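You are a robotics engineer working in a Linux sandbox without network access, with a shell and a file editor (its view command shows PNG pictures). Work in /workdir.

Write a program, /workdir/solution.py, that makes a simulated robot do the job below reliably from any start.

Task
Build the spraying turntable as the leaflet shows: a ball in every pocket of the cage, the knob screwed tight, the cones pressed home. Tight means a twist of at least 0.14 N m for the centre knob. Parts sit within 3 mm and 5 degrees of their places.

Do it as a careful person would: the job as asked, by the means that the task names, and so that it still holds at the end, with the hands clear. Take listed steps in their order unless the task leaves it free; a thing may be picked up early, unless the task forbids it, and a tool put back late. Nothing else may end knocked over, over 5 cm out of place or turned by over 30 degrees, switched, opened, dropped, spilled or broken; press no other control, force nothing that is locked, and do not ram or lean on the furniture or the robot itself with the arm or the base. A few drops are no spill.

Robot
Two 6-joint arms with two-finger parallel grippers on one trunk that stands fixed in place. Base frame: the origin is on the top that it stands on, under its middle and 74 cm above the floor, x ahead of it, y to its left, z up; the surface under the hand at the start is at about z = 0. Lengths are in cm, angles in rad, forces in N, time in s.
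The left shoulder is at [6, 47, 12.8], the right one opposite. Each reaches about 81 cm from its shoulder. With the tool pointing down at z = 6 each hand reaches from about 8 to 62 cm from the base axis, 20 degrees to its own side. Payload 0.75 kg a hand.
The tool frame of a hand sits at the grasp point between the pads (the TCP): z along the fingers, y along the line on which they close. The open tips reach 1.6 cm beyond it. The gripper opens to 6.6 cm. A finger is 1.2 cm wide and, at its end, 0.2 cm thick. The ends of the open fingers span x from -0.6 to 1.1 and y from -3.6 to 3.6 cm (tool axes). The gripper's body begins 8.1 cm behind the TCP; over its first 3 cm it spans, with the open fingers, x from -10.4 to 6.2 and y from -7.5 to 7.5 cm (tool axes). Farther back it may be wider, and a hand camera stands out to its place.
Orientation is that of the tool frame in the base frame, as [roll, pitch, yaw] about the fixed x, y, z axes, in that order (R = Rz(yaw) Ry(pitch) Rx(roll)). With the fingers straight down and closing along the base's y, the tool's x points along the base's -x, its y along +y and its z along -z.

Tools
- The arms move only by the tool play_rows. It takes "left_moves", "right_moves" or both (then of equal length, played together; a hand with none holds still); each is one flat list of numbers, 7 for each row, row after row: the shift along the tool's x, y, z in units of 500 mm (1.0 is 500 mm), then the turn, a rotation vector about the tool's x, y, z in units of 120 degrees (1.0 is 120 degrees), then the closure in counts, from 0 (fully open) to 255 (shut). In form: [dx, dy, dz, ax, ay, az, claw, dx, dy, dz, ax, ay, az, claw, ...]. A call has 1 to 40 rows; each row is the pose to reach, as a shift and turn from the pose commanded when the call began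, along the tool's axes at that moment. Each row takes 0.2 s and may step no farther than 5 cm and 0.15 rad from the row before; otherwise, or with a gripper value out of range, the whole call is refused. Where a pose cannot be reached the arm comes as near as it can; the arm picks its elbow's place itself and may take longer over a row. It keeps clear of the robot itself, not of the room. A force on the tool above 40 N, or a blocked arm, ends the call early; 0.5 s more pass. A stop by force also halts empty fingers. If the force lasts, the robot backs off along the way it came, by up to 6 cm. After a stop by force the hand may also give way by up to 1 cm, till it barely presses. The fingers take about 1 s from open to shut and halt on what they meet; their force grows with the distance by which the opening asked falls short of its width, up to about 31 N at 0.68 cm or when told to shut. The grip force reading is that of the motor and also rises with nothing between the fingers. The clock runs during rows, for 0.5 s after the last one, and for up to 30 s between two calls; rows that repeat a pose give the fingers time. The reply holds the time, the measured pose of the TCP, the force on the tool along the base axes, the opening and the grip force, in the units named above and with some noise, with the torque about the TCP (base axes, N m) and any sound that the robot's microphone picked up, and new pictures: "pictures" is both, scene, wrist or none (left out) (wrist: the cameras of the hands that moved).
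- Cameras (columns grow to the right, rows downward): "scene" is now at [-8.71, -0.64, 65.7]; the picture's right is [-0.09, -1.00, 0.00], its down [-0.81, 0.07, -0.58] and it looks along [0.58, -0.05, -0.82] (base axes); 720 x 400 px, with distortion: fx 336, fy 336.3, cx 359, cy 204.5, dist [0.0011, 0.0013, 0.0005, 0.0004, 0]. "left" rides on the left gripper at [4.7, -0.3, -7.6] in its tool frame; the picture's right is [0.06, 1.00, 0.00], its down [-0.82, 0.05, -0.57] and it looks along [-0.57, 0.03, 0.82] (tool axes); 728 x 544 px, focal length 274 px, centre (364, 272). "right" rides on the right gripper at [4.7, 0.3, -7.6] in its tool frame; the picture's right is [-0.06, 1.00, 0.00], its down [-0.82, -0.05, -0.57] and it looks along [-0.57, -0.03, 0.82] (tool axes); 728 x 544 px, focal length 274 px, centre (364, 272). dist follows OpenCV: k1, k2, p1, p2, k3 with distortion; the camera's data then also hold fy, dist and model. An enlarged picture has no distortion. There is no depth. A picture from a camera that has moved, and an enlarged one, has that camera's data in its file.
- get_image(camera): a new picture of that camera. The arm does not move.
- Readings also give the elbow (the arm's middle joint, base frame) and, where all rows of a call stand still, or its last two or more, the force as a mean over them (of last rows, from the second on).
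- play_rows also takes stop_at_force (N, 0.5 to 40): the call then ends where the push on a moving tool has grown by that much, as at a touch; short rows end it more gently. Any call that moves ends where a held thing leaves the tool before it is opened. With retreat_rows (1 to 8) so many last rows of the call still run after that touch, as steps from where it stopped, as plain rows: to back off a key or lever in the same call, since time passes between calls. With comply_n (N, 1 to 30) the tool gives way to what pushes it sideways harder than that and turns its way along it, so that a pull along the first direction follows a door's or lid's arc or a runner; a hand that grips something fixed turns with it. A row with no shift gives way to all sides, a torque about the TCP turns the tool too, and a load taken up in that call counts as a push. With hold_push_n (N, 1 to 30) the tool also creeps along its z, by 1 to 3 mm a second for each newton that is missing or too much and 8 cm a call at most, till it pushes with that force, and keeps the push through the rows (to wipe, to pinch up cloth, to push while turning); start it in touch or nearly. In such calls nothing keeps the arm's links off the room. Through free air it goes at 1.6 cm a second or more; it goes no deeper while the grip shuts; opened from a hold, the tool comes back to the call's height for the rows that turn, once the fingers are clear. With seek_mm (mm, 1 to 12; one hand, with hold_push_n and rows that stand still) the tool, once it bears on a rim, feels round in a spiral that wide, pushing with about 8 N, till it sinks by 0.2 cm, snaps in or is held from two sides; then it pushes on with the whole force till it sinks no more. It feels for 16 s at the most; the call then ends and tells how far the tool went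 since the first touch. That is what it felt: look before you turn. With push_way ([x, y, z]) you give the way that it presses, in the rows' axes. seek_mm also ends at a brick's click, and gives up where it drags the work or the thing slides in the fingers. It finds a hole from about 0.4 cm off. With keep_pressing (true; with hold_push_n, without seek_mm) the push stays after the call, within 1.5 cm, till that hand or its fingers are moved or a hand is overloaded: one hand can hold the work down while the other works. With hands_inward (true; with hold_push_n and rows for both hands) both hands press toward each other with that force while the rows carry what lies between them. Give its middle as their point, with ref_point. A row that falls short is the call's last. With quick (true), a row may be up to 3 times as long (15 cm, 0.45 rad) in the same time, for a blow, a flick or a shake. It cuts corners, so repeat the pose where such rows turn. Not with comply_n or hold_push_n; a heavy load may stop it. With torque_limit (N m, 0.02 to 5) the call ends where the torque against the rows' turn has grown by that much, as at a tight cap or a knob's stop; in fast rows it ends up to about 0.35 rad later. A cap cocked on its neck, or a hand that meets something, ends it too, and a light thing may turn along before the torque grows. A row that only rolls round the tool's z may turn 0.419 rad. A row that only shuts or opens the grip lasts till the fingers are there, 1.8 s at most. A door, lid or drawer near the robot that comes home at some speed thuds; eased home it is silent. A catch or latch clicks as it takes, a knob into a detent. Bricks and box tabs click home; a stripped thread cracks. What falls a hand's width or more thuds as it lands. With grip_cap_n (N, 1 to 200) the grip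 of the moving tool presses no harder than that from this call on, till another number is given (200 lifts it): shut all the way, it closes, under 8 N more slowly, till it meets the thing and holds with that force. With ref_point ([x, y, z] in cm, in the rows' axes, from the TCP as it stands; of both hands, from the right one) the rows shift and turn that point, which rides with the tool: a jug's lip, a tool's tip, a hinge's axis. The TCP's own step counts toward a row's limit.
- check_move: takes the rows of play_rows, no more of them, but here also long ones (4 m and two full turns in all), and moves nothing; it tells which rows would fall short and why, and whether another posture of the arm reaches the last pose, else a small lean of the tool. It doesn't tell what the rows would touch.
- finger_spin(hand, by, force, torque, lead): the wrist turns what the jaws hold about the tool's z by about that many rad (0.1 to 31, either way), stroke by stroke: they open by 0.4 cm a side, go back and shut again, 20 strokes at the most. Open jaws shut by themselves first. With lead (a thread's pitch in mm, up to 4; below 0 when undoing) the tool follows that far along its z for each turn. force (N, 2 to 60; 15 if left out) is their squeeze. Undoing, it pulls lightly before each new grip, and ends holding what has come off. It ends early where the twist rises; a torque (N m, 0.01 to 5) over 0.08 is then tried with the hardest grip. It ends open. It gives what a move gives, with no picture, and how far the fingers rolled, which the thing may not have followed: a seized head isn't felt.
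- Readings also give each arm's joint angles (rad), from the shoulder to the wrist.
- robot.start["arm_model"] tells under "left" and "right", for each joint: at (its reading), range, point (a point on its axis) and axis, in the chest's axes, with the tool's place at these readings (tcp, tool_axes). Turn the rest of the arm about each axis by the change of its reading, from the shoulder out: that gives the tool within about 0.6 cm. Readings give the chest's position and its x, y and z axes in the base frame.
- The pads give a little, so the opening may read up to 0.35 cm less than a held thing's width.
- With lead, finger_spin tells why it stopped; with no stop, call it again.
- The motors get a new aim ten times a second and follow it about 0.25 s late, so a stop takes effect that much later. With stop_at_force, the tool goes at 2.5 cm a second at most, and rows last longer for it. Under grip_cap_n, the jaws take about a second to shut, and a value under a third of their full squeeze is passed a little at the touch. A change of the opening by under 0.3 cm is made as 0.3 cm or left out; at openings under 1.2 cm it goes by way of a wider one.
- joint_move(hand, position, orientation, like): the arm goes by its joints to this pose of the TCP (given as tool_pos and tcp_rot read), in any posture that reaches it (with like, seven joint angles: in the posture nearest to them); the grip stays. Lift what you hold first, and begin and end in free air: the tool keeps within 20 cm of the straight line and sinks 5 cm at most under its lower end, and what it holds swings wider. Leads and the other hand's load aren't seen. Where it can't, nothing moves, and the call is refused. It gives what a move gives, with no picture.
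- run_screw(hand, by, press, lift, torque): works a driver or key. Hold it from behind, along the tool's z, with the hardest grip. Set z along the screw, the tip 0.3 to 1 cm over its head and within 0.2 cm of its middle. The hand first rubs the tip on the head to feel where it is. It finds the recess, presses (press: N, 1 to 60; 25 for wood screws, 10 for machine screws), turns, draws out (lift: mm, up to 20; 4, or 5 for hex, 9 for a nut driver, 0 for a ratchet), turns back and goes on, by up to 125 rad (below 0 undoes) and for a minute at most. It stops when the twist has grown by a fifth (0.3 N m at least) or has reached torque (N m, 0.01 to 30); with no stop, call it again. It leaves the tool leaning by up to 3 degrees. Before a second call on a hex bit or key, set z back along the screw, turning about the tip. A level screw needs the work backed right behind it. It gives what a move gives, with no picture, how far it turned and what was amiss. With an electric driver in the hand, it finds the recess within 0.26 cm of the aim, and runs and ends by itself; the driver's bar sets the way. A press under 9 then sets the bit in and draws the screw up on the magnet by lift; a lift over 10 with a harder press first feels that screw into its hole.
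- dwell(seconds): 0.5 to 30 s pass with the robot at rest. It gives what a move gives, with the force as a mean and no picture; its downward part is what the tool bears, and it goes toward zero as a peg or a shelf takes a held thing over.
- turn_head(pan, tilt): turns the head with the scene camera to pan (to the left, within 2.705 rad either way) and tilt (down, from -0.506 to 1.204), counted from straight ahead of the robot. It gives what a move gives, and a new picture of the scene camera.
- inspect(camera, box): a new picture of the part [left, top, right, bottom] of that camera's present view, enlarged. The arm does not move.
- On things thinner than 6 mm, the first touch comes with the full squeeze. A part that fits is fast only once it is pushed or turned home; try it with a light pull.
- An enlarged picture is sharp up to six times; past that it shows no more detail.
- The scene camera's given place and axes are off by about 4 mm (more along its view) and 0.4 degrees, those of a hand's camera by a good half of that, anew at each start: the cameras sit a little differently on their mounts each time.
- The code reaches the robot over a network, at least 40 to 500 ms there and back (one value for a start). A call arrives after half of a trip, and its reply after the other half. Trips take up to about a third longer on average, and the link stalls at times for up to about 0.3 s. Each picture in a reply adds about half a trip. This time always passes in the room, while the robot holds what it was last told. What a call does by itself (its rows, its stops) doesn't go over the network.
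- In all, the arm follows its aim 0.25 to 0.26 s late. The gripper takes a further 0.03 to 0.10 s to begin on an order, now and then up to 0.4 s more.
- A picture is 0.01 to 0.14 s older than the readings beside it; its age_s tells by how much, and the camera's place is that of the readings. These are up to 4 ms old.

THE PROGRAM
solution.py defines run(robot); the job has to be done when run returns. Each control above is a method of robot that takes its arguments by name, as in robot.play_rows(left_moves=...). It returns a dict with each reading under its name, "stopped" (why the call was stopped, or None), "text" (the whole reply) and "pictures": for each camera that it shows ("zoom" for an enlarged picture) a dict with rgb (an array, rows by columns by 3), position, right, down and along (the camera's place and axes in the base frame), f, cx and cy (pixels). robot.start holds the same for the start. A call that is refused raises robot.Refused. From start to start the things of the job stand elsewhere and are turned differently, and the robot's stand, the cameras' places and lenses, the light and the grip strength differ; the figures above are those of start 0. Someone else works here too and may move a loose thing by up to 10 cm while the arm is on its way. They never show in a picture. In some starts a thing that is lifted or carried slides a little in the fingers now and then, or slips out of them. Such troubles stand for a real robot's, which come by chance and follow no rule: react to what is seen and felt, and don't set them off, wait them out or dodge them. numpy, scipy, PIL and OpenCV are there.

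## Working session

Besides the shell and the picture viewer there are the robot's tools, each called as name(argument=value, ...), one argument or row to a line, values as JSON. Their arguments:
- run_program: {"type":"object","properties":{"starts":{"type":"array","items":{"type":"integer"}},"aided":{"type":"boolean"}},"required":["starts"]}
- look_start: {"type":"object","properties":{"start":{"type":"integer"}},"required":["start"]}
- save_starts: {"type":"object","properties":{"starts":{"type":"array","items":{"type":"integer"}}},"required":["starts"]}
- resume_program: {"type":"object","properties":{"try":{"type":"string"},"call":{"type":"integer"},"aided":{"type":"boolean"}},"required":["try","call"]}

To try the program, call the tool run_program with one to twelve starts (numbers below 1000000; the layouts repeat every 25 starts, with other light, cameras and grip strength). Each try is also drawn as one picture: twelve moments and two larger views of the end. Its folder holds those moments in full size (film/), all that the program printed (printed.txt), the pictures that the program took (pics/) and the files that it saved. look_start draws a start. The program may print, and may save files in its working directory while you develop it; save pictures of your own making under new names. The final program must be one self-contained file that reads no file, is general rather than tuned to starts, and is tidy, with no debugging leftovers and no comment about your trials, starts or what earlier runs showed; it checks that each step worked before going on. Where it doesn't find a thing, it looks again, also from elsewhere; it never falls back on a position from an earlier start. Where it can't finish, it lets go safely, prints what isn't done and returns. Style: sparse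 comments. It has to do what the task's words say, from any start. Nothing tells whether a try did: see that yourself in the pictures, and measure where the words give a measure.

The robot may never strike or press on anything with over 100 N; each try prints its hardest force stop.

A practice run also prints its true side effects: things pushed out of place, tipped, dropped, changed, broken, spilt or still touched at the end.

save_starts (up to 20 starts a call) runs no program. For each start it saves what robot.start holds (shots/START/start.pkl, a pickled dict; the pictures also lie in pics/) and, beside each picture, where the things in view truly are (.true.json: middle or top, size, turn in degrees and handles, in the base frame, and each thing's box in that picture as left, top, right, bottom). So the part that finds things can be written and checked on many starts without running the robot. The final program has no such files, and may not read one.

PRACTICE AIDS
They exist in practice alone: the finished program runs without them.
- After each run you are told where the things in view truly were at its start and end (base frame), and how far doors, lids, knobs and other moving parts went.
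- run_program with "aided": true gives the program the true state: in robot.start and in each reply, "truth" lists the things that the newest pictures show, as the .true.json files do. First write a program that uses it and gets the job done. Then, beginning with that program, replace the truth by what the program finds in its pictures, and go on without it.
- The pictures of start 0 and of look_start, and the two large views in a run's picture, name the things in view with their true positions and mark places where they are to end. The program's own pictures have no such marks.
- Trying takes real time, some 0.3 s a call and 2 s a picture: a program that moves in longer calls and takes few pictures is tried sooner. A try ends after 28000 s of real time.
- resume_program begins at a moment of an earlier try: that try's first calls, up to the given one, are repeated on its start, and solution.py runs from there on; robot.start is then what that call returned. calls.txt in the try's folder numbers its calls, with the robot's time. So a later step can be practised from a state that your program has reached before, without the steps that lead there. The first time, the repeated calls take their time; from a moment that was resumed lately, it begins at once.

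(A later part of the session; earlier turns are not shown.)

run_program(
  starts=[200,201,202,203,204,205,206,207,208,209,210,211],
)

```text
start 200: the program ran to its end; ended at 908 s after 497 calls; force stops 0; side effects: none; picture: runs/043_start200/film.png
truly, at the start (base frame, cm): ball cage middle [22.1, 23.1, 1.2], turned 130.0 degrees; turntable platter middle [25.8, -29.8, 1.4], turned 83.0 degrees; steel ball middle [40.2, 4.9, 1.3], turned 44.0 degrees; steel ball middle [41.1, 21.3, 2.5], turned 71.0 degrees; steel ball middle [44.5, -4.5, 1.3], turned -66.0 degrees; steel ball middle [45.7, 5.4, 1.3], turned 63.0 degrees; steel ball middle [50.5, 25.4, 1.3], turned -48.0 degrees; steel ball middle [38.9, 33.7, 1.3], turned -18.0 degrees; steel ball middle [45.3, -10.1, 1.3], turned 172.0 degrees; steel ball middle [39.2, 15.8, 2.5], turned 9.0 degrees; centre knob middle [40.9, -15.4, 0.9], turned -12.0 degrees; paint cone middle [54.1, -30.3, 1.3], turned -144.0 degrees; paint cone middle [29.6, -45.7, 1.3], turned 162.0 degrees; paint cone middle [40.5, -9.7, 1.3], turned -180.0 degrees; paint cone middle [54.5, -39.3, 1.1], turned 110.0 degrees; turntable base middle [27.0, -6.0, 3.8], turned -90.0 degrees
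truly, at the end (base frame, cm): ball cage middle [27.0, -6.0, 2.6], turned -164.0 degrees; turntable platter middle [27.0, -6.0, 5.3], turned 61.0 degrees; steel ball middle [21.5, -3.0, 2.7], turned 54.0 degrees; steel ball middle [32.7, -9.2, 2.7], turned -94.0 degrees; steel ball middle [33.1, -4.2, 2.7], turned -49.0 degrees; steel ball middle [20.9, -7.8, 2.7], turned -19.0 degrees; steel ball middle [28.9, -12.2, 2.7], turned 158.0 degrees; centre knob middle [27.0, -6.0, 7.6], turned 176.0 degrees; paint cone middle [25.2, 0.4, 7.6], turned 140.0 degrees; paint cone middle [28.9, -12.5, 7.6], turned -31.0 degrees; paint cone middle [20.5, -7.9, 7.6], turned 159.0 degrees; paint cone middle [33.5, -4.1, 7.6], turned -2.0 degrees; copper knob middle [39.0, 48.3, 2.2], turned 90.0 degrees; copper knob middle [39.0, 52.8, 2.2], turned 90.0 degrees; copper knob middle [39.0, 57.3, 2.2], turned 90.0 degrees; knob block middle [39.0, 55.0, 0.8], turned -90.0 degrees
The turntable is built.

start 201: the program ran to its end; ended at 779 s after 522 calls; force stops 0; side effects: none; picture: runs/043_start201/film.png
truly, at the start (base frame, cm): ball cage middle [15.9, 12.2, 1.2], turned 82.0 degrees; turntable platter middle [27.9, -47.5, 1.4], turned 64.0 degrees; steel ball middle [49.2, 3.9, 2.5], turned -21.0 degrees; steel ball middle [50.8, 14.1, 2.5], turned -16.0 degrees; steel ball middle [48.7, -12.2, 1.3], turned 82.0 degrees; steel ball middle [59.5, 21.7, 1.3], turned 3.0 degrees; steel ball middle [35.1, 9.1, 1.3], turned -1.0 degrees; steel ball middle [33.5, 21.6, 1.3], turned -166.0 degrees; steel ball middle [31.9, 3.6, 1.3], turned -33.0 degrees; steel ball middle [31.8, 16.9, 1.3], turned 115.0 degrees; centre knob middle [62.4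, -37.3, 0.9], turned -119.0 degrees; paint cone middle [44.5, 0.4, 1.3], turned 1.0 degrees; paint cone middle [50.6, -3.2, 1.3], turned 99.0 degrees; paint cone middle [45.4, -21.9, 1.3], turned 71.0 degrees; paint cone middle [49.2, -52.6, 1.1], turned 55.0 degrees; turntable base middle [32.0, -11.0, 3.8], turned -90.0 degrees
truly, at the end (base frame, cm): ball cage middle [32.0, -11.0, 2.6], turned 31.0 degrees; turntable platter middle [32.0, -11.0, 5.3], turned 76.0 degrees; centre knob middle [32.0, -11.0, 7.6], turned 129.0 degrees; paint cone middle [28.5, -5.2, 7.6], turned 67.0 degrees; paint cone middle [26.2, -14.5, 7.6], turned 168.0 degrees; paint cone middle [37.8, -7.4, 7.6], turned -60.0 degrees; paint cone middle [35.6, -16.8, 7.6], turned -32.0 degrees; copper knob middle [44.0, 52.3, 2.2], turned 90.0 degrees; copper knob middle [44.0, 47.8, 2.2], turned 90.0 degrees; black mini drawer middle [30.2, 46.6, 2.2], turned -95.0 degrees; copper knob middle [44.0, 56.8, 2.2], turned 90.0 degrees; copper knob middle [44.0, 43.3, 2.2], turned 90.0 degrees; white mini drawer middle [30.2, 58.2, 2.2], turned -88.0 degrees; knob block middle [44.0, 50.0, 0.8], turned -90.0 degrees; chest frame middle [33.7, 74.0, 5.8], turned -90.0 degrees; cone block middle [48.0, -36.0, 0.8], turned -90.0 degrees
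Setback: the right hand does not see a disc where the head did
The turntable is built.

start 202: the program ran to its end; ended at 797 s after 533 calls; force stops 0; side effects: none; picture: runs/043_start202/film.png
truly, at the start (base frame, cm): ball cage middle [26.1, 16.8, 1.2], turned -95.0 degrees; turntable platter middle [28.0, -47.2, 1.4], turned 123.0 degrees; steel ball middle [51.1, 30.9, 1.3], turned -31.0 degrees; steel ball middle [45.1, -1.1, 1.3], turned 66.0 degrees; steel ball middle [39.8, 2.5, 1.3], turned -106.0 degrees; steel ball middle [38.5, 25.8, 1.3], turned 171.0 degrees; steel ball middle [51.1, -0.8, 1.3], turned 3.0 degrees; steel ball middle [46.9, 6.9, 2.5], turned -49.0 degrees; steel ball middle [55.3, 21.2, 1.3], turned 131.0 degrees; steel ball middle [47.5, -14.7, 1.3], turned -74.0 degrees; centre knob middle [29.2, -27.4, 0.9], turned -76.0 degrees; paint cone middle [47.1, -24.1, 3.3], turned -88.0 degrees; paint cone middle [15.9, -20.5, 1.3], turned 161.0 degrees; paint cone middle [49.1, -7.0, 1.3], turned 162.0 degrees; turntable base middle [32.0, -11.0, 3.8], turned -90.0 degrees; ball board middle [47.5, 13.0, 0.6], turned -90.0 degrees
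truly, at the end (base frame, cm): ball cage middle [32.0, -11.0, 2.6], turned -151.0 degrees; turntable platter middle [32.0, -11.0, 5.3], turned 135.0 degrees; steel ball middle [35.3, -16.6, 2.7], turned 94.0 degrees; centre knob middle [32.0, -11.0, 7.6], turned 123.0 degrees; paint cone middle [38.8, -11.0, 7.6], turned -89.0 degrees; paint cone middle [25.2, -11.0, 7.6], turned -29.0 degrees; paint cone middle [32.0, -4.2, 7.6], turned -151.0 degrees; paint cone middle [32.0, -17.8, 7.6], turned -51.0 degrees; copper knob middle [44.0, 52.3, 2.2], turned 90.0 degrees; copper knob middle [44.0, 47.8, 2.2], turned 90.0 degrees; copper knob middle [44.0, 56.8, 2.2], turned 90.0 degrees; copper knob middle [44.0, 43.3, 2.2], turned 90.0 degrees; black mini drawer middle [30.1, 46.6, 2.2], turned -95.0 degrees; white mini drawer middle [30.2, 58.2, 2.2], turned -88.0 degrees; knob block middle [44.0, 50.0, 0.8], turned -90.0 degrees; chest frame middle [33.6, 74.0, 5.8], turned -90.0 degrees
The turntable is built.

start 203: the program ran to its end; ended at 1095 s after 701 calls; force stops 0; side effects: none; picture: runs/043_start203/film.png
truly, at the start (base frame, cm): ball cage middle [27.5, 22.7, 1.2], turned 68.0 degrees; turntable platter middle [22.9, -30.2, 1.4], turned -95.0 degrees; steel ball middle [47.1, 28.1, 2.2], turned 157.0 degrees; steel ball middle [53.9, 25.1, 1.3], turned -22.0 degrees; steel ball middle [33.1, 37.5, 1.3], turned 42.0 degrees; steel ball middle [45.4, 13.4, 2.5], turned -149.0 degrees; steel ball middle [43.4, 37.8, 1.3], turned -36.0 degrees; steel ball middle [50.9, 37.7, 1.3], turned 59.0 degrees; steel ball middle [63.0, 30.2, 1.3], turned 140.0 degrees; steel ball middle [49.1, 2.8, 1.3], turned 34.0 degrees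; centre knob middle [46.1, -12.3, 0.9], turned -90.0 degrees; paint cone middle [41.6, -23.5, 1.3], turned -120.0 degrees; paint cone middle [40.0, -31.5, 1.3], turned -145.0 degrees; paint cone middle [55.3, -26.2, 1.3], turned 72.0 degrees; paint cone middle [65.1, -32.2, 1.1], turned -91.0 degrees; ball board middle [45.3, 21.0, 0.6], turned -86.0 degrees
truly, at the end (base frame, cm): ball cage middle [32.0, -0.9, 2.6], turned 6.0 degrees; turntable platter middle [32.0, -0.9, 5.3], turned -131.0 degrees; steel ball middle [28.1, -5.9, 2.7], turned 72.0 degrees; steel ball middle [25.7, -1.7, 2.7], turned -59.0 degrees; steel ball middle [32.8, -7.2, 2.7], turned 88.0 degrees; steel ball middle [37.2, -4.9, 2.7], turned 113.0 degrees; centre knob middle [32.0, -1.0, 7.6], turned 63.0 degrees; paint cone middle [31.5, 5.8, 7.6], turned -116.0 degrees; paint cone middle [38.8, -0.5, 7.6], turned -45.0 degrees; paint cone middle [25.2, -1.4, 7.6], turned 129.0 degrees; paint cone middle [32.5, -7.7, 7.6], turned -41.0 degrees; copper knob middle [44.0, 53.3, 2.2], turned 90.0 degrees; copper knob middle [44.0, 57.8, 2.2], turned 90.0 degrees; black mini drawer middle [30.1, 56.6, 2.2], turned -95.0 degrees; copper knob middle [44.0, 62.3, 2.2], turned 90.0 degrees; knob block middle [44.0, 60.0, 0.8], turned -90.0 degrees
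Setback: the cone does not go into its socket
Setback: the cone does not go into its socket
The turntable is built.

start 204: the program ran to its end; ended at 907 s after 568 calls; force stops 0; side effects: none; picture: runs/043_start204/film.png
truly, at the start (base frame, cm): ball cage middle [18.0, 12.3, 1.2], turned -175.0 degrees; turntable platter middle [27.1, -49.4, 1.4], turned -11.0 degrees; steel ball middle [48.4, 20.4, 1.3], turned -73.0 degrees; steel ball middle [33.0, 8.8, 1.3], turned 2.0 degrees; steel ball middle [44.2, 26.6, 1.3], turned -4.0 degrees; steel ball middle [22.7, 0.4, 1.3], turned -91.0 degrees; steel ball middle [44.9, -12.6, 1.3], turned 173.0 degrees; steel ball middle [39.3, 5.4, 2.2], turned 28.0 degrees; steel ball middle [30.3, 24.7, 1.3], turned 90.0 degrees; steel ball middle [50.1, 12.9, 1.3], turned 87.0 degrees; centre knob middle [40.4, -6.8, 0.9], turned 66.0 degrees; paint cone middle [44.0, -26.9, 1.3], turned -177.0 degrees; paint cone middle [41.3, -19.3, 1.3], turned 87.0 degrees; paint cone middle [51.6, -41.4, 1.3], turned -24.0 degrees; paint cone middle [19.9, -29.8, 1.1], turned 32.0 degrees; turntable base middle [27.0, -16.0, 3.8], turned -90.0 degrees
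truly, at the end (base frame, cm): turntable platter middle [27.0, -16.0, 5.3], turned 31.0 degrees; steel ball middle [23.8, -21.5, 2.7], turned -2.0 degrees; centre knob middle [27.0, -16.0, 7.6], turned -108.0 degrees; paint cone middle [25.4, -22.6, 7.6], turned -25.0 degrees; paint cone middle [33.6, -17.6, 7.6], turned -50.0 degrees; paint cone middle [20.5, -14.3, 7.6], turned -179.0 degrees; paint cone middle [28.6, -9.3, 7.6], turned 154.0 degrees; copper knob middle [39.0, 51.8, 2.2], turned 90.0 degrees; copper knob middle [39.0, 47.3, 2.2], turned 90.0 degrees; copper knob middle [39.0, 42.8, 2.2], turned 90.0 degrees; knob block middle [39.0, 45.0, 0.8], turned -90.0 degrees; copper knob middle [39.0, 38.3, 2.2], turned 90.0 degrees; chest frame middle [28.6, 69.0, 5.8], turned -90.0 degrees; white mini drawer middle [25.2, 53.2, 2.2], turned -88.0 degrees; black mini drawer middle [25.1, 41.6, 2.2], turned -95.0 degrees; cone block middle [43.0, -41.0, 0.8], turned -90.0 degrees
The turntable is built.

start 205: the program ran to its end; ended at 997 s after 512 calls; force stops 0; side effects: none; picture: runs/043_start205/film.png
truly, at the start (base frame, cm): ball cage middle [25.0, 30.0, 1.2], turned -56.0 degrees; turntable platter middle [25.7, -25.8, 1.4], turned 78.0 degrees; steel ball middle [49.8, 16.1, 2.2], turned 158.0 degrees; steel ball middle [48.6, 24.5, 2.5], turned -87.0 degrees; steel ball middle [58.1, 30.6, 1.3], turned 138.0 degrees; steel ball middle [55.6, 25.8, 1.3], turned 79.0 degrees; steel ball middle [42.0, -14.4, 1.3], turned 161.0 degrees; steel ball middle [40.3, 40.7, 1.3], turned -76.0 degrees; steel ball middle [44.8, 6.0, 1.3], turned -161.0 degrees; steel ball middle [49.7, 8.4, 1.3], turned 41.0 degrees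; centre knob middle [47.7, -10.0, 0.9], turned 76.0 degrees; paint cone middle [45.6, -2.8, 1.3], turned -51.0 degrees; paint cone middle [41.7, -30.5, 1.3], turned -16.0 degrees; paint cone middle [54.4, -31.2, 1.3], turned 107.0 degrees; paint cone middle [58.2, -40.7, 1.1], turned -130.0 degrees; turntable base middle [32.0, -1.0, 3.8], turned -90.0 degrees
truly, at the end (base frame, cm): ball cage middle [32.0, -1.0, 2.6], turned -1.0 degrees; turntable platter middle [32.0, -1.0, 5.3], turned 31.0 degrees; steel ball middle [32.0, -7.4, 2.7], turned 100.0 degrees; steel ball middle [32.1, 5.3, 2.7], turned -65.0 degrees; steel ball middle [36.6, 3.4, 2.7], turned 139.0 degrees; steel ball middle [25.5, -0.9, 2.7], turned 36.0 degrees; steel ball middle [36.5, -5.6, 2.7], turned 178.0 degrees; steel ball middle [38.4, -1.0, 2.7], turned -160.0 degrees; steel ball middle [27.4, -5.6, 2.7], turned 26.0 degrees; centre knob middle [32.0, -1.0, 7.6], turned -123.0 degrees; paint cone middle [30.4, -7.6, 7.6], turned 152.0 degrees; paint cone middle [33.5, 5.6, 7.8], turned 169.0 degrees; paint cone middle [38.5, -2.5, 7.6], turned -45.0 degrees; paint cone middle [25.4, 0.6, 7.6], turned -152.0 degrees; copper knob middle [44.0, 53.3, 2.2], turned 90.0 degrees; copper knob middle [44.0, 57.8, 2.2], turned 90.0 degrees
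The turntable is built.

start 206: the program ran to its end; ended at 974 s after 510 calls; force stops 0; side effects: none; picture: runs/043_start206/film.png
truly, at the start (base frame, cm): ball cage middle [12.0, 24.4, 1.2], turned -140.0 degrees; turntable platter middle [32.3, -23.3, 1.4], turned 3.0 degrees; steel ball middle [56.4, 24.9, 1.3], turned 83.0 degrees; steel ball middle [39.8, 38.0, 1.3], turned 37.0 degrees; steel ball middle [46.4, 11.0, 1.3], turned 75.0 degrees; steel ball middle [44.7, 27.0, 2.5], turned 7.0 degrees; steel ball middle [48.5, 38.1, 1.3], turned -129.0 degrees; steel ball middle [30.4, 17.4, 1.3], turned -24.0 degrees; steel ball middle [36.6, 12.0, 1.3], turned -27.0 degrees; steel ball middle [46.4, -1.0, 1.3], turned -138.0 degrees; centre knob middle [48.6, -11.0, 0.9], turned -122.0 degrees; paint cone middle [49.8, 4.1, 1.3], turned 130.0 degrees; paint cone middle [45.8, -39.7, 1.3], turned 171.0 degrees; paint cone middle [53.4, -30.8, 1.1], turned 87.0 degrees; turntable base middle [32.0, -1.0, 3.8], turned -90.0 degrees; ball board middle [45.8, 24.4, 0.6], turned -96.0 degrees
truly, at the end (base frame, cm): ball cage middle [32.0, -1.0, 2.6], turned -45.0 degrees; turntable platter middle [32.0, -1.0, 5.3], turned 63.0 degrees; centre knob middle [32.0, -1.0, 7.6], turned 40.0 degrees; paint cone middle [38.5, 1.0, 7.6], turned -106.0 degrees; paint cone middle [30.0, 5.5, 7.6], turned -148.0 degrees; paint cone middle [34.0, -7.5, 7.6], turned -30.0 degrees; paint cone middle [25.5, -3.1, 7.6], turned -173.0 degrees; copper knob middle [44.0, 53.3, 2.2], turned 90.0 degrees; black mini drawer middle [30.2, 56.6, 2.2], turned -95.0 degrees; copper knob middle [44.0, 57.8, 2.2], turned 90.0 degrees; copper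 knob middle [44.0, 62.3, 2.2], turned 90.0 degrees; knob block middle [44.0, 60.0, 0.8], turned -90.0 degrees; copper knob middle [44.0, 66.8, 2.2], turned 90.0 degrees; white mini drawer middle [30.2, 68.2, 2.2], turned -88.0 degrees; cone block middle [48.0, -26.0, 0.8], turned -90.0 degrees; ball board middle [45.8, 24.4, 0.6], turned -96.0 degrees
The turntable is built.

start 207: the program ran to its end; ended at 837 s after 550 calls; force stops 0; side effects: none; picture: runs/043_start207/film.png
truly, at the start (base frame, cm): ball cage middle [17.3, 22.1, 1.2], turned 106.0 degrees; turntable platter middle [30.4, -30.6, 1.4], turned -127.0 degrees; steel ball middle [45.2, 29.9, 2.2], turned 90.0 degrees; steel ball middle [33.0, 40.2, 1.3], turned -51.0 degrees; steel ball middle [35.9, 12.6, 1.3], turned 113.0 degrees; steel ball middle [47.6, 3.0, 1.3], turned -73.0 degrees; steel ball middle [60.5, 34.0, 1.3], turned -121.0 degrees; steel ball middle [37.5, 32.7, 1.3], turned -82.0 degrees; steel ball middle [55.6, 29.0, 1.3], turned -80.0 degrees; steel ball middle [47.6, 9.0, 1.3], turned -155.0 degrees; centre knob middle [48.9, -3.3, 0.9], turned -83.0 degrees; paint cone middle [47.8, -11.2, 1.3], turned -171.0 degrees; paint cone middle [49.7, -22.3, 3.3], turned -94.0 degrees; paint cone middle [62.8, -33.5, 1.3], turned 3.0 degrees; paint cone middle [53.9, -43.7, 1.3], turned 94.0 degrees; turntable base middle [32.0, -1.0, 3.8], turned -90.0 degrees
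truly, at the end (base frame, cm): ball cage middle [31.9, -1.0, 2.6], turned -166.0 degrees; turntable platter middle [32.0, -1.1, 5.3], turned -166.0 degrees; steel ball middle [26.4, 2.2, 2.7], turned 73.0 degrees; steel ball middle [28.7, -6.6, 2.7], turned -22.0 degrees; steel ball middle [37.5, -4.4, 2.7], turned 162.0 degrees; steel ball middle [25.7, -2.5, 2.7], turned -85.0 degrees; steel ball middle [35.2, 4.4, 2.7], turned -94.0 degrees; steel ball middle [38.2, 0.5, 2.7], turned -156.0 degrees; centre knob middle [32.0, -1.1, 7.6], turned 107.0 degrees; paint cone middle [26.2, 2.5, 7.6], turned -139.0 degrees; paint cone middle [37.8, -4.6, 7.6], turned -78.0 degrees; paint cone middle [35.5, 4.7, 7.6], turned 129.0 degrees; paint cone middle [28.5, -6.9, 7.6], turned -29.0 degrees; copper knob middle [44.0, 53.3, 2.2], turned 90.0 degrees; copper knob middle [44.0, 57.8, 2.2], turned 90.0 degrees; black mini drawer middle [30.1, 56.6, 2.2], turned -95.0 degrees
Setback: the cage is not in the fingers
The turntable is built.

start 208: the program ran to its end; ended at 748 s after 489 calls; force stops 0; side effects: none; picture: runs/043_start208/film.png
truly, at the start (base frame, cm): ball cage middle [28.5, 23.4, 1.2], turned -91.0 degrees; turntable platter middle [27.1, -29.1, 1.4], turned 142.0 degrees; steel ball middle [57.3, 41.4, 1.3], turned -18.0 degrees; steel ball middle [30.4, 39.4, 1.3], turned -41.0 degrees; steel ball middle [44.9, 5.9, 1.3], turned -158.0 degrees; steel ball middle [35.3, 41.8, 1.3], turned -170.0 degrees; steel ball middle [40.1, 12.1, 1.3], turned 32.0 degrees; steel ball middle [41.3, 21.5, 1.3], turned -70.0 degrees; steel ball middle [43.9, 39.3, 1.3], turned 12.0 degrees; steel ball middle [57.7, 33.8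, 1.3], turned -124.0 degrees; centre knob middle [44.7, -15.1, 0.9], turned -60.0 degrees; paint cone middle [46.1, -5.7, 1.3], turned -76.0 degrees; paint cone middle [46.8, -28.7, 3.3], turned -99.0 degrees; paint cone middle [46.0, -33.6, 3.3], turned -99.0 degrees; paint cone middle [56.4, -36.1, 1.3], turned 15.0 degrees; turntable base middle [32.0, -1.0, 3.8], turned -90.0 degrees
truly, at the end (base frame, cm): ball cage middle [32.0, -1.0, 2.6], turned -46.0 degrees; turntable platter middle [32.0, -1.0, 5.3], turned 106.0 degrees; steel ball middle [36.5, -5.6, 2.7], turned -158.0 degrees; steel ball middle [38.3, -1.0, 2.7], turned -157.0 degrees; steel ball middle [27.3, -5.4, 2.7], turned -148.0 degrees; steel ball middle [27.5, 3.6, 2.7], turned 16.0 degrees; steel ball middle [31.9, -7.3, 2.7], turned -14.0 degrees; steel ball middle [25.5, -0.9, 2.7], turned -19.0 degrees; steel ball middle [36.5, 3.5, 2.7], turned -139.0 degrees; centre knob middle [32.0, -1.0, 7.6], turned 152.0 degrees; paint cone middle [26.1, 2.3, 7.6], turned 152.0 degrees; paint cone middle [38.0, -4.3, 7.6], turned -49.0 degrees; paint cone middle [28.7, -7.0, 7.6], turned -97.0 degrees; paint cone middle [35.3, 4.9, 7.6], turned -152.0 degrees; copper knob middle [44.0, 53.3, 2.2], turned 90.0 degrees; copper knob middle [44.0, 57.8, 2.2], turned 90.0 degrees
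The turntable is built.

start 209: the program ran to its end; ended at 909 s after 482 calls; force stops 0; side effects: none; picture: runs/043_start209/film.png
truly, at the start (base frame, cm): ball cage middle [26.2, 29.6, 1.2], turned -81.0 degrees; turntable platter middle [20.3, -28.3, 1.4], turned -177.0 degrees; steel ball middle [38.6, 17.6, 1.3], turned 179.0 degrees; steel ball middle [50.6, 25.1, 2.5], turned -53.0 degrees; steel ball middle [60.5, 27.7, 1.3], turned 155.0 degrees; steel ball middle [47.5, 8.6, 1.3], turned -115.0 degrees; steel ball middle [46.1, 2.1, 1.3], turned -126.0 degrees; steel ball middle [16.3, 10.2, 1.3], turned -165.0 degrees; steel ball middle [44.4, 36.5, 1.3], turned 144.0 degrees; steel ball middle [55.2, 33.0, 1.3], turned -117.0 degrees; centre knob middle [40.4, -14.4, 0.9], turned 107.0 degrees; paint cone middle [39.5, -29.9, 1.3], turned -118.0 degrees; paint cone middle [47.2, -9.2, 1.3], turned -36.0 degrees; paint cone middle [61.9, -37.2, 1.3], turned 110.0 degrees; turntable base middle [32.0, -1.0, 3.8], turned -90.0 degrees; ball board middle [47.5, 23.0, 0.6], turned -90.0 degrees
truly, at the end (base frame, cm): ball cage middle [32.0, -1.0, 2.6], turned -29.0 degrees; turntable platter middle [32.0, -1.0, 5.3], turned -88.0 degrees; steel ball middle [37.6, -4.2, 2.7], turned -118.0 degrees; steel ball middle [26.5, 2.2, 2.7], turned -73.0 degrees; steel ball middle [28.8, -6.6, 2.7], turned 141.0 degrees; steel ball middle [25.9, -2.7, 2.7], turned -129.0 degrees; steel ball middle [38.2, 0.8, 2.7], turned -124.0 degrees; steel ball middle [33.8, -7.2, 2.7], turned 147.0 degrees; steel ball middle [35.1, 4.6, 2.7], turned -130.0 degrees; centre knob middle [32.0, -1.0, 7.6], turned -45.0 degrees;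 paint cone middle [27.3, -6.0, 7.6], turned 122.0 degrees; paint cone middle [27.1, 3.6, 7.6], turned -154.0 degrees; paint cone middle [36.9, -5.7, 7.6], turned -28.0 degrees; paint cone middle [36.7, 3.9, 7.6], turned -45.0 degrees; copper knob middle [44.0, 53.3, 2.2], turned 90.0 degrees; black mini drawer middle [30.2, 56.6, 2.2], turned -95.0 degrees
The turntable is built.

start 210: the program ran to its end; ended at 781 s after 515 calls; force stops 0; side effects: none; picture: runs/043_start210/film.png
truly, at the start (base frame, cm): ball cage middle [25.5, 25.8, 1.2], turned -6.0 degrees; turntable platter middle [19.7, -23.8, 1.4], turned -99.0 degrees; steel ball middle [58.9, 23.8, 1.3], turned -47.0 degrees; steel ball middle [54.3, 28.9, 1.3], turned -45.0 degrees; steel ball middle [49.4, 40.9, 1.3], turned 157.0 degrees; steel ball middle [64.1, 25.0, 1.3], turned 50.0 degrees; steel ball middle [41.3, 36.6, 1.3], turned -137.0 degrees; steel ball middle [46.7, 26.2, 2.5], turned 148.0 degrees; steel ball middle [43.8, 18.3, 2.5], turned 13.0 degrees; steel ball middle [48.3, 9.5, 1.3], turned -10.0 degrees; centre knob middle [46.8, 3.0, 0.9], turned -74.0 degrees; paint cone middle [36.1, -24.6, 1.3], turned -17.0 degrees; paint cone middle [46.6, -20.2, 3.3], turned -102.0 degrees; paint cone middle [37.0, -46.5, 1.3], turned 176.0 degrees; paint cone middle [55.6, -27.6, 1.3], turned -160.0 degrees; turntable base middle [32.0, -1.0, 3.8], turned -90.0 degrees
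truly, at the end (base frame, cm): ball cage middle [32.0, -1.0, 2.6], turned -90.0 degrees; turntable platter middle [32.0, -1.0, 5.3], turned -165.0 degrees; steel ball middle [32.0, -7.4, 2.7], turned -119.0 degrees; steel ball middle [32.1, 5.3, 2.7], turned -47.0 degrees; steel ball middle [27.5, -5.6, 2.7], turned 113.0 degrees; steel ball middle [25.5, -1.0, 2.7], turned 146.0 degrees; steel ball middle [36.7, 3.5, 2.7], turned 0.0 degrees; centre knob middle [32.0, -1.0, 7.6], turned 113.0 degrees; paint cone middle [35.4, 4.9, 7.6], turned 166.0 degrees; paint cone middle [37.8, -4.4, 7.6], turned -100.0 degrees; paint cone middle [26.1, 2.5, 7.6], turned 139.0 degrees; paint cone middle [28.5, -6.9, 7.6], turned 151.0 degrees; copper knob middle [44.0, 53.3, 2.2], turned 90.0 degrees; black mini drawer middle [30.2, 56.6, 2.2], turned -95.0 degrees; copper knob middle [44.0, 57.8, 2.2], turned 90.0 degrees; copper knob middle [44.0, 62.3, 2.2], turned 90.0 degrees
The turntable is built.

start 211: the program ran to its end; ended at 849 s after 505 calls; force stops 0; side effects: none; picture: runs/043_start211/film.png
truly, at the start (base frame, cm): ball cage middle [23.7, 30.4, 1.2], turned 147.0 degrees; turntable platter middle [19.8, -27.3, 1.4], turned -37.0 degrees; steel ball middle [39.6, 25.9, 1.3], turned 23.0 degrees; steel ball middle [51.7, 26.0, 2.5], turned -61.0 degrees; steel ball middle [57.4, 30.9, 1.3], turned 174.0 degrees; steel ball middle [34.1, 14.6, 1.3], turned 118.0 degrees; steel ball middle [43.7, 42.6, 1.3], turned -162.0 degrees; steel ball middle [44.9, 37.0, 1.3], turned 30.0 degrees; steel ball middle [44.4, 22.0, 2.5], turned 13.0 degrees; steel ball middle [38.7, 33.1, 1.3], turned 6.0 degrees; centre knob middle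 [49.7, 8.7, 0.9], turned -86.0 degrees; paint cone middle [47.7, -8.1, 1.3], turned 85.0 degrees; paint cone middle [47.7, -0.5, 1.3], turned 147.0 degrees; paint cone middle [38.2, -32.9, 1.1], turned 60.0 degrees; turntable base middle [32.0, -1.0, 3.8], turned -90.0 degrees; ball board middle [47.5, 23.0, 0.6], turned -90.0 degrees
truly, at the end (base frame, cm): ball cage middle [32.0, -1.0, 2.6], turned 56.0 degrees; turntable platter middle [32.0, -1.0, 5.3], turned 42.0 degrees; centre knob middle [32.0, -1.0, 7.6], turned 135.0 degrees; paint cone middle [31.7, -7.8, 7.6], turned -82.0 degrees; paint cone middle [25.2, -0.7, 7.6], turned 148.0 degrees; paint cone middle [32.4, 5.8, 7.6], turned 24.0 degrees; paint cone middle [38.8, -1.3, 7.6], turned -65.0 degrees; copper knob middle [44.0, 53.3, 2.2], turned 90.0 degrees; black mini drawer middle [30.2, 56.6, 2.2], turned -95.0 degrees; copper knob middle [44.0, 57.8, 2.2], turned 90.0 degrees; copper knob middle [44.0, 62.3, 2.2], turned 90.0 degrees; knob block middle [44.0, 60.0, 0.8], turned -90.0 degrees; copper knob middle [44.0, 66.8, 2.2], turned 90.0 degrees; white mini drawer middle [30.2, 68.2, 2.2], turned -88.0 degrees; cone block middle [48.0, -26.0, 0.8], turned -90.0 degrees; chest frame middle [33.7, 84.0, 5.8], turned -90.0 degrees
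The turntable is built.
```

```bash
cd /workdir && python3 dev/sumr.py 043 && grep -n "=====\|seat \|SETBACK" runs/043_start205/log.txt | tail -40 | cut -c1-170
```

```text
== 043_start200 497 end real 1167.35
   98 ball down [-0.01 1.37 -4.75]
   156 ball down [-0.64 -0.22 -4.02]
   371 plan cone 8.50 right [ 55.39 -41.63 2.16] lean 1.10 False
   407 cone seen 0.97 [ 3.56 -0.17 -0.76] [-1. 0.02 0. ] [ 0.92 -0.06 -0.38] [0.31 0.39 0.25 0.16 0.17 0.11 0.15 0.13 0.97 0.23 0.26 0.21 0.15 0.23]
   452 plan cone 12.07 right [ 56.38 -28.77 1.3 ] lean 0.70 False
   aims 17 running 0.01 -0.03 0.02 -0.00 0.01 0.08 | twist 0.06 0.19 0.19 0.23 0.22 0.29 | snaps 18 15 15 24
   last seats [('0.94', -0.56), ('1.00', 0.14), ('0.98', 0.26), ('0.97', -1.75), ('1.00', -0.37)]
== 043_start201 522 end real 1050.18
   37 SETBACK the right hand does not see a disc where the head did 
   106 ball down [-0.18 -0.37 -3.03]
   119 ball down [ 0.2 0.51 -2.85]
   167 ball down [-1.25 0.73 -3.79]
   180 ball down [-1.2 2.65 -8.98]
   184 ball seen 0.54 0.33 [ 0.74 -0.2 0. ] True
   443 cone seen 0.99 [ 0.03 0.79 -0.07] [-1. 0.01 0. ] [-1. 0. 0.] [0.99 0.25 0.99 0.22 0.21 0.61 0.21]
   450 aim [0.72 0.76 0.72 0.76 0. 0.63 0.4 1. ] hand [ 0.39 -0.04 0.1 0.35 0.36 0.04] stack [-0.12 0.21 0.31 -0.14 -0.04 0. ] grip [ 0.24 -0.11 1.62 -0.11 3.47 0.14]
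   474 plan cone 13.75 left [51.13 -5.98 1.3 ] lean 0.90 False
   aims 17 running 0.04 0.01 -0.00 0.06 0.03 0.05 | twist 0.15 0.13 0.14 0.20 0.25 0.24 | snaps 12 15 18 18
   last seats [('0.94', -0.6), ('1.00', 0.17), ('1.00', -0.65), ('1.00', -0.94), ('1.00', 0.12)]
== 043_start202 533 end real 1131.47
   113 ball down [-0.54 -1.17 -3.84]
   162 plan ball 8.90 left [50.71 31.13 1.25] lean 0.00 False
   174 ball down [ 0.38 1.46 -2.6 ]
   434 cone seen 1.00 [ 0.58 -0.75 -0.06] [0.86 0.51 0. ] [0.87 0.5 0. ] [1. 0.17 0.99 1. 0.16 0.13 0.59 0.54]
   484 search cone right 44.21 -14.44 []
   486 search cone right 64 -25 []
   488 search cone right 48 -25 []
   490 search cone right 32 -25 []
   492 search cone right 16 -25 [array([ 18.13, -21.4 , 2.15])]
   494 cone seen 1.00 [ 0.09 -0.1 -0.85] [-0.95 0.33 0. ] [-0.89 0.25 -0.38] [0.28 0.85 1. 1. 1. 0.32 0.32 0.3 0.2 ]
   aims 18 running 0.04 0.07 0.04 0.01 0.01 0.07 | twist 0.13 0.15 0.16 0.23 0.20 0.20 0.26 0.25 | snaps 15 15 12 15
   last seats [('1.00', -0.21), ('1.00', 0.05), ('1.00', -0.73), ('0.99', -1.62), ('0.98', -0.22)]
== 043_start203 701 end real 1741.79
   352 cone seen 0.99 [ 0.66 -0.39 -0.78] [-0.82 -0.58 0. ] [-0.53 -0.76 -0.38] [0.46 0.26 0.25 0.63 0.99 0.99 0.28 0.17 0.44 0.46 0.22 0.17]
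   476 SETBACK the cone does not go into its socket 
   489 aim [0.72 0.82 0.32 0.69 0.64 1. ] hand [ 0.24 -0.17 -0.55 0.11 0.12 -0.11] stack [-0.11 -0.01 0.22 0.01 -0.11 -0.03] grip [ 0.07 -0.02 -1.87 -0.15 5.44 0.42]
   616 SETBACK the cone does not go into its socket 
   aims 33 running 0.03 0.06 0.03 -0.03 0.10 0.05 | twist 0.14 0.13 0.18 0.20 0.17 0.25 0.23 | snaps 15 18 12 15
   last seats [('0.95', -0.75), ('1.00', 0.53), ('1.00', -0.82), ('0.95', -0.82), ('1.00', -0.52)]
== 043_start204 568 end real 1203.78
   110 aim [0.57 0.62 0.85 0.27 0.19 0. 0. ] hand [ 0.74 -0.3 0.22 -0.09 0.06 0.21] stack [ 0.08 0.04 -0.15 0.04 0.06 0.12] grip [-0.48 0.06 2.6 0. 0. 0. ]
   145 ball down [-0.08 1.06 -3.4 ]
   156 aim [0.58 0.38 0.68 0. 0. 0. 0.31 0.42 0. 0. 0.15 0.04 0.19] hand [-0.47 -0.25 1.08 -0.01 -0.17 -0.14] stack [ 0.05 0.04 -0.08 0.02 -0.01 -0.09] grip [-1.61 0.19 2.91 0. -0. 0. ]
   158 ball down [ 0.99 2.47 -3.59]
   504 plan cone 12.89 right [ 48.89 -40.37 1.3 ] lean 0.90 False
   516 aim [0.58 0.44 0.23 0.39 0.53 0.3 0.12 0. 0.73 1. ] hand [-0.39 0.55 0.25 -0.14 0.09 0.05] stack [-0.03 0.01 -0.02 -0.05 -0. 0.05] grip [-0.56 0.05 1.09 -0.02 3.8 0.03]
   528 aim [0.59 0.51 0.39 0.48 0.6 0.26 0.16 0. 0.75 1. ] hand [-0.21 -0. -0.97 -0.19 -0.16 0.14] stack [-0.01 -0.09 -0.16 -0.07 0.04 -0.02] grip [-1.72 0.02 1.36 0.28 4.84 -0.41]
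   538 aim [0.57 0.52 0.66 0.71 0.58 0.35 0.19 0.47 0.79 1. ] hand [ 0.42 -0.41 -0.78 -0.11 -0.08 -0.03] stack [-0.05 0.02 -0.08 -0.14 -0.06 0.14] grip [-1.01 -0.03 -0.17 0.06 7.42 -0.09]
   aims 20 running 0.06 0.05 0.06 0.06 0.06 0.08 | twist 0.09 0.15 0.13 0.20 0.22 0.19 0.24 0.25 | snaps 21 12 15 15
   last seats [('1.00', -0.24), ('1.00', -0.86), ('0.97', -0.42), ('1.00', -1.01), ('1.00', 0.01)]
== 043_start205 512 end real 1238.95
   191 ball down [-0.1 0.21 -2.78]
   aims 17 running 0.06 0.03 0.03 0.06 0.09 0.05 | twist 0.07 0.11 0.08 0.14 0.07 0.15 0.17 0.18 0.20 0.19 0.18 0.30 0.36 | snaps 15 18 15
   last seats [('0.97', -0.32), ('1.00', -0.09), ('1.00', 1.81), ('1.00', -1.39), ('0.99', -0.87)]
== 043_start206 510 end real 1235.17
   163 ball down [ 0.12 -1.58 -4.94]
   421 cone seen 1.00 [-0.29 -0.8 0.02] [ 1. -0.01 0. ] [1. 0. 0.] [1. 1. 1. 1. 0.33 0.34 0.28]
   aims 17 running 0.04 -0.00 0.04 0.07 -0.02 0.01 | twist 0.04 0.16 0.16 0.20 0.25 0.19 0.24 0.24 | snaps 15 15 15 18
   last seats [('0.98', -0.35), ('1.00', 0.23), ('1.00', -0.55), ('1.00', -1.38), ('1.00', -0.4)]
== 043_start207 550 end real 1113.35
   47 SETBACK the cage is not in the fingers 
   146 aim [0.41 0.57 0.91 0.29 0.04 0.06 0. 0. 0.06] hand [-0.05 -0.3 1.15 -0.12 0.27 0. ] stack [ 0.02 0.04 0.09 -0. 0.01 0.03] grip [-0.66 0.11 2.74 -0. -0. -0. ]
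   509 cone seen 0.98 [ 1.7 -0.16 0.72] [ 0.21 -0.9 -0.38] [ 0.5 -0.87 0. ] [0.2 0.15 0.24 0.19 0.19 0.18 0.2 0.2 0.09 0.28 0.21 0.16 0.14 0.6 0.63 0.14 0.17 0.98 0.98 0.16]
   aims 18 running 0.02 0.04 0.01 0.03 0.06 0.04 | twist 0.05 0.18 0.16 0.18 0.16 0.21 0.24 0.21 0.24 0.25 | snaps 15 12 12 15
   last seats [('0.98', -0.47), ('1.00', 0.13), ('1.00', -0.32), ('0.98', -1.09), ('1.00', -0.56)]
== 043_start208 489 end real 1039.98
   167 ball down [-2.19 1.57 -2.66]
   438 cone seen 1.00 [-0.81 -0.41 -0.09] [ 0.5 -0.87 0. ] [ 0.5 -0.87 0. ] [1. 0.19 1. 1. 0.2 0.17 0.59 0.6 ]
   aims 18 running 0.07 0.02 0.04 0.04 0.07 -0.00 | twist 0.02 0.20 0.18 0.25 0.26 | snaps 12 15 18 18
   last seats [('0.97', -0.29), ('1.00', 0.22), ('1.00', -0.03), ('1.00', -1.14), ('1.00', -0.73)]
== 043_start209 482 end real 1165.72
   103 ball down [-0.46 -0.34 -2.63]
   185 ball down [-0.93 0.55 -6.06]
   aims 17 running 0.06 0.04 0.02 0.02 -0.06 0.05 | twist 0.07 0.05 0.11 0.11 0.17 0.13 0.12 0.22 0.19 0.22 0.25 0.34 | snaps 15 12 15 15
   last seats [('0.97', -0.36), ('1.00', -0.02), ('1.00', -0.78), ('1.00', -0.69), ('1.00', -0.11)]
== 043_start210 515 end real 1106.39
   155 ball seen 0.64 0.54 [-1.16 0.12 0. ] True
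   162 aim [0.44 0.61 0.2 0.48 0.52 0. 0.06 0. 0.12 0.42 0.25 0.23 0.42 0.33 0.52] hand [ 0.76 0.34 0.49 -0. 0.05 -0.1 ] stack [-0. 0.05 -0.07 -0.02 -0.02 -0.15] grip [ 1.58 -0.04 0.88 -0. 0. -0. ]
   182 ball down [-1.23 1.22 -3.22]
   aims 18 running 0.04 0.04 0.05 0.04 0.02 0.01 | twist 0.07 0.14 0.20 0.19 0.26 0.19 0.24 0.20 0.27 0.42 | snaps 12 12 15 18
   last seats [('0.92', -0.06), ('1.00', 0.23), ('1.00', -0.6), ('1.00', 0.13), ('1.00', -1.02)]
== 043_start211 505 end real 1184.40
   450 cone seen 0.98 [ 0.58 0.12 -0.95] [0.09 1. 0. ] [ 0.31 0.87 -0.38] [0.38 0.23 0.17 0.17 0.21 0.98 0.2 0.39 0.42 0.16]
   aims 17 running 0.07 0.01 0.04 0.01 0.01 0.04 | twist 0.13 0.15 0.17 0.21 0.21 0.20 0.18 0.23 0.24 0.31 | snaps 18 15 15 18
   last seats [('0.94', -0.35), ('1.00', 0.08), ('0.93', -1.08), ('0.98', -0.45), ('1.00', 0.21)]
95:68 ===== round clock 145.30 real 142.94
111:77 ===== a ball in every pocket clock 151.50 real 168.59
112:77 ===== ball clock 151.50 real 168.59
125:91 ===== ball clock 192.50 real 195.97
137:104 ===== ball clock 217.50 real 216.46
149:117 ===== ball clock 239.90 real 235.23
162:131 ===== ball clock 264.70 real 255.73
174:144 ===== ball clock 288.80 real 276.48
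187:158 ===== ball clock 313.70 real 297.99
203:175 ===== ball clock 345.50 real 319.20
220:193 ===== round clock 380.30 real 346.18
236:203 ===== the platter on the balls clock 389.50 real 367.37
257:222 ===== round clock 434.30 real 402.62
262:231 seat knob 0 0.18 [-0.03 -0.32 -2.22] 0.9859905 220.5723
263:231 seat cone 0 0.12 [ 0.11 -0.07 9.16] 0.98188925 216.8259
264:231 seat cone 1 0.00 [0. 0. 0.] 0.98736537 224.23291
265:231 seat cone 2 0.00 [0. 0. 0.] 0.9966526 220.86282
266:231 seat cone 3 0.00 [0. 0. 0.] 0.98232573 210.86386
268:231 ===== the knob screwed tight clock 440.10 real 418.69
338:353 ===== round clock 678.50 real 788.53
343:363 seat knob 0 0.97 [-0.04 -0.08 -0.47] 0.9906629 60.900986
344:363 seat cone 0 0.16 [ 0.18 -0.21 9.64] 0.9873887 223.96442
345:363 seat cone 1 0.00 [0. 0. 0.] 0.9964644 230.43555
346:363 seat cone 2 0.00 [0. 0. 0.] 1.0003438 224.39035
347:363 seat cone 3 0.00 [0. 0. 0.] 0.9874619 215.30884
349:363 ===== the cones pressed home clock 685.50 real 801.13
350:363 ===== cone clock 685.50 real 801.13
371:382 ===== cone clock 733.30 real 858.91
388:400 ===== cone clock 774.30 real 918.04
410:419 ===== cone clock 815.00 real 973.02
421:432 ===== cone clock 841.10 real 1011.86
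443:452 ===== cone clock 881.40 real 1067.86
456:467 ===== cone clock 914.00 real 1113.58
479:488 ===== cone clock 954.10 real 1181.33
492:503 ===== round clock 983.10 real 1224.82
497:512 seat knob 0 0.97 [-0. -0.19 -0.32] 0.98337716 71.65491
498:512 seat cone 0 1.00 [ 0.38 -0.11 -0.09] 0.20842381 180.27975
499:512 seat cone 1 1.00 [0.45 0.3 1.81] 0.23984943 186.93013
500:512 seat cone 2 1.00 [ 0.44 0.11 -1.39] 0.17895123 186.95212
501:512 seat cone 3 0.99 [ 0.51 -0.17 -0.87] 0.24787632 204.04916
```

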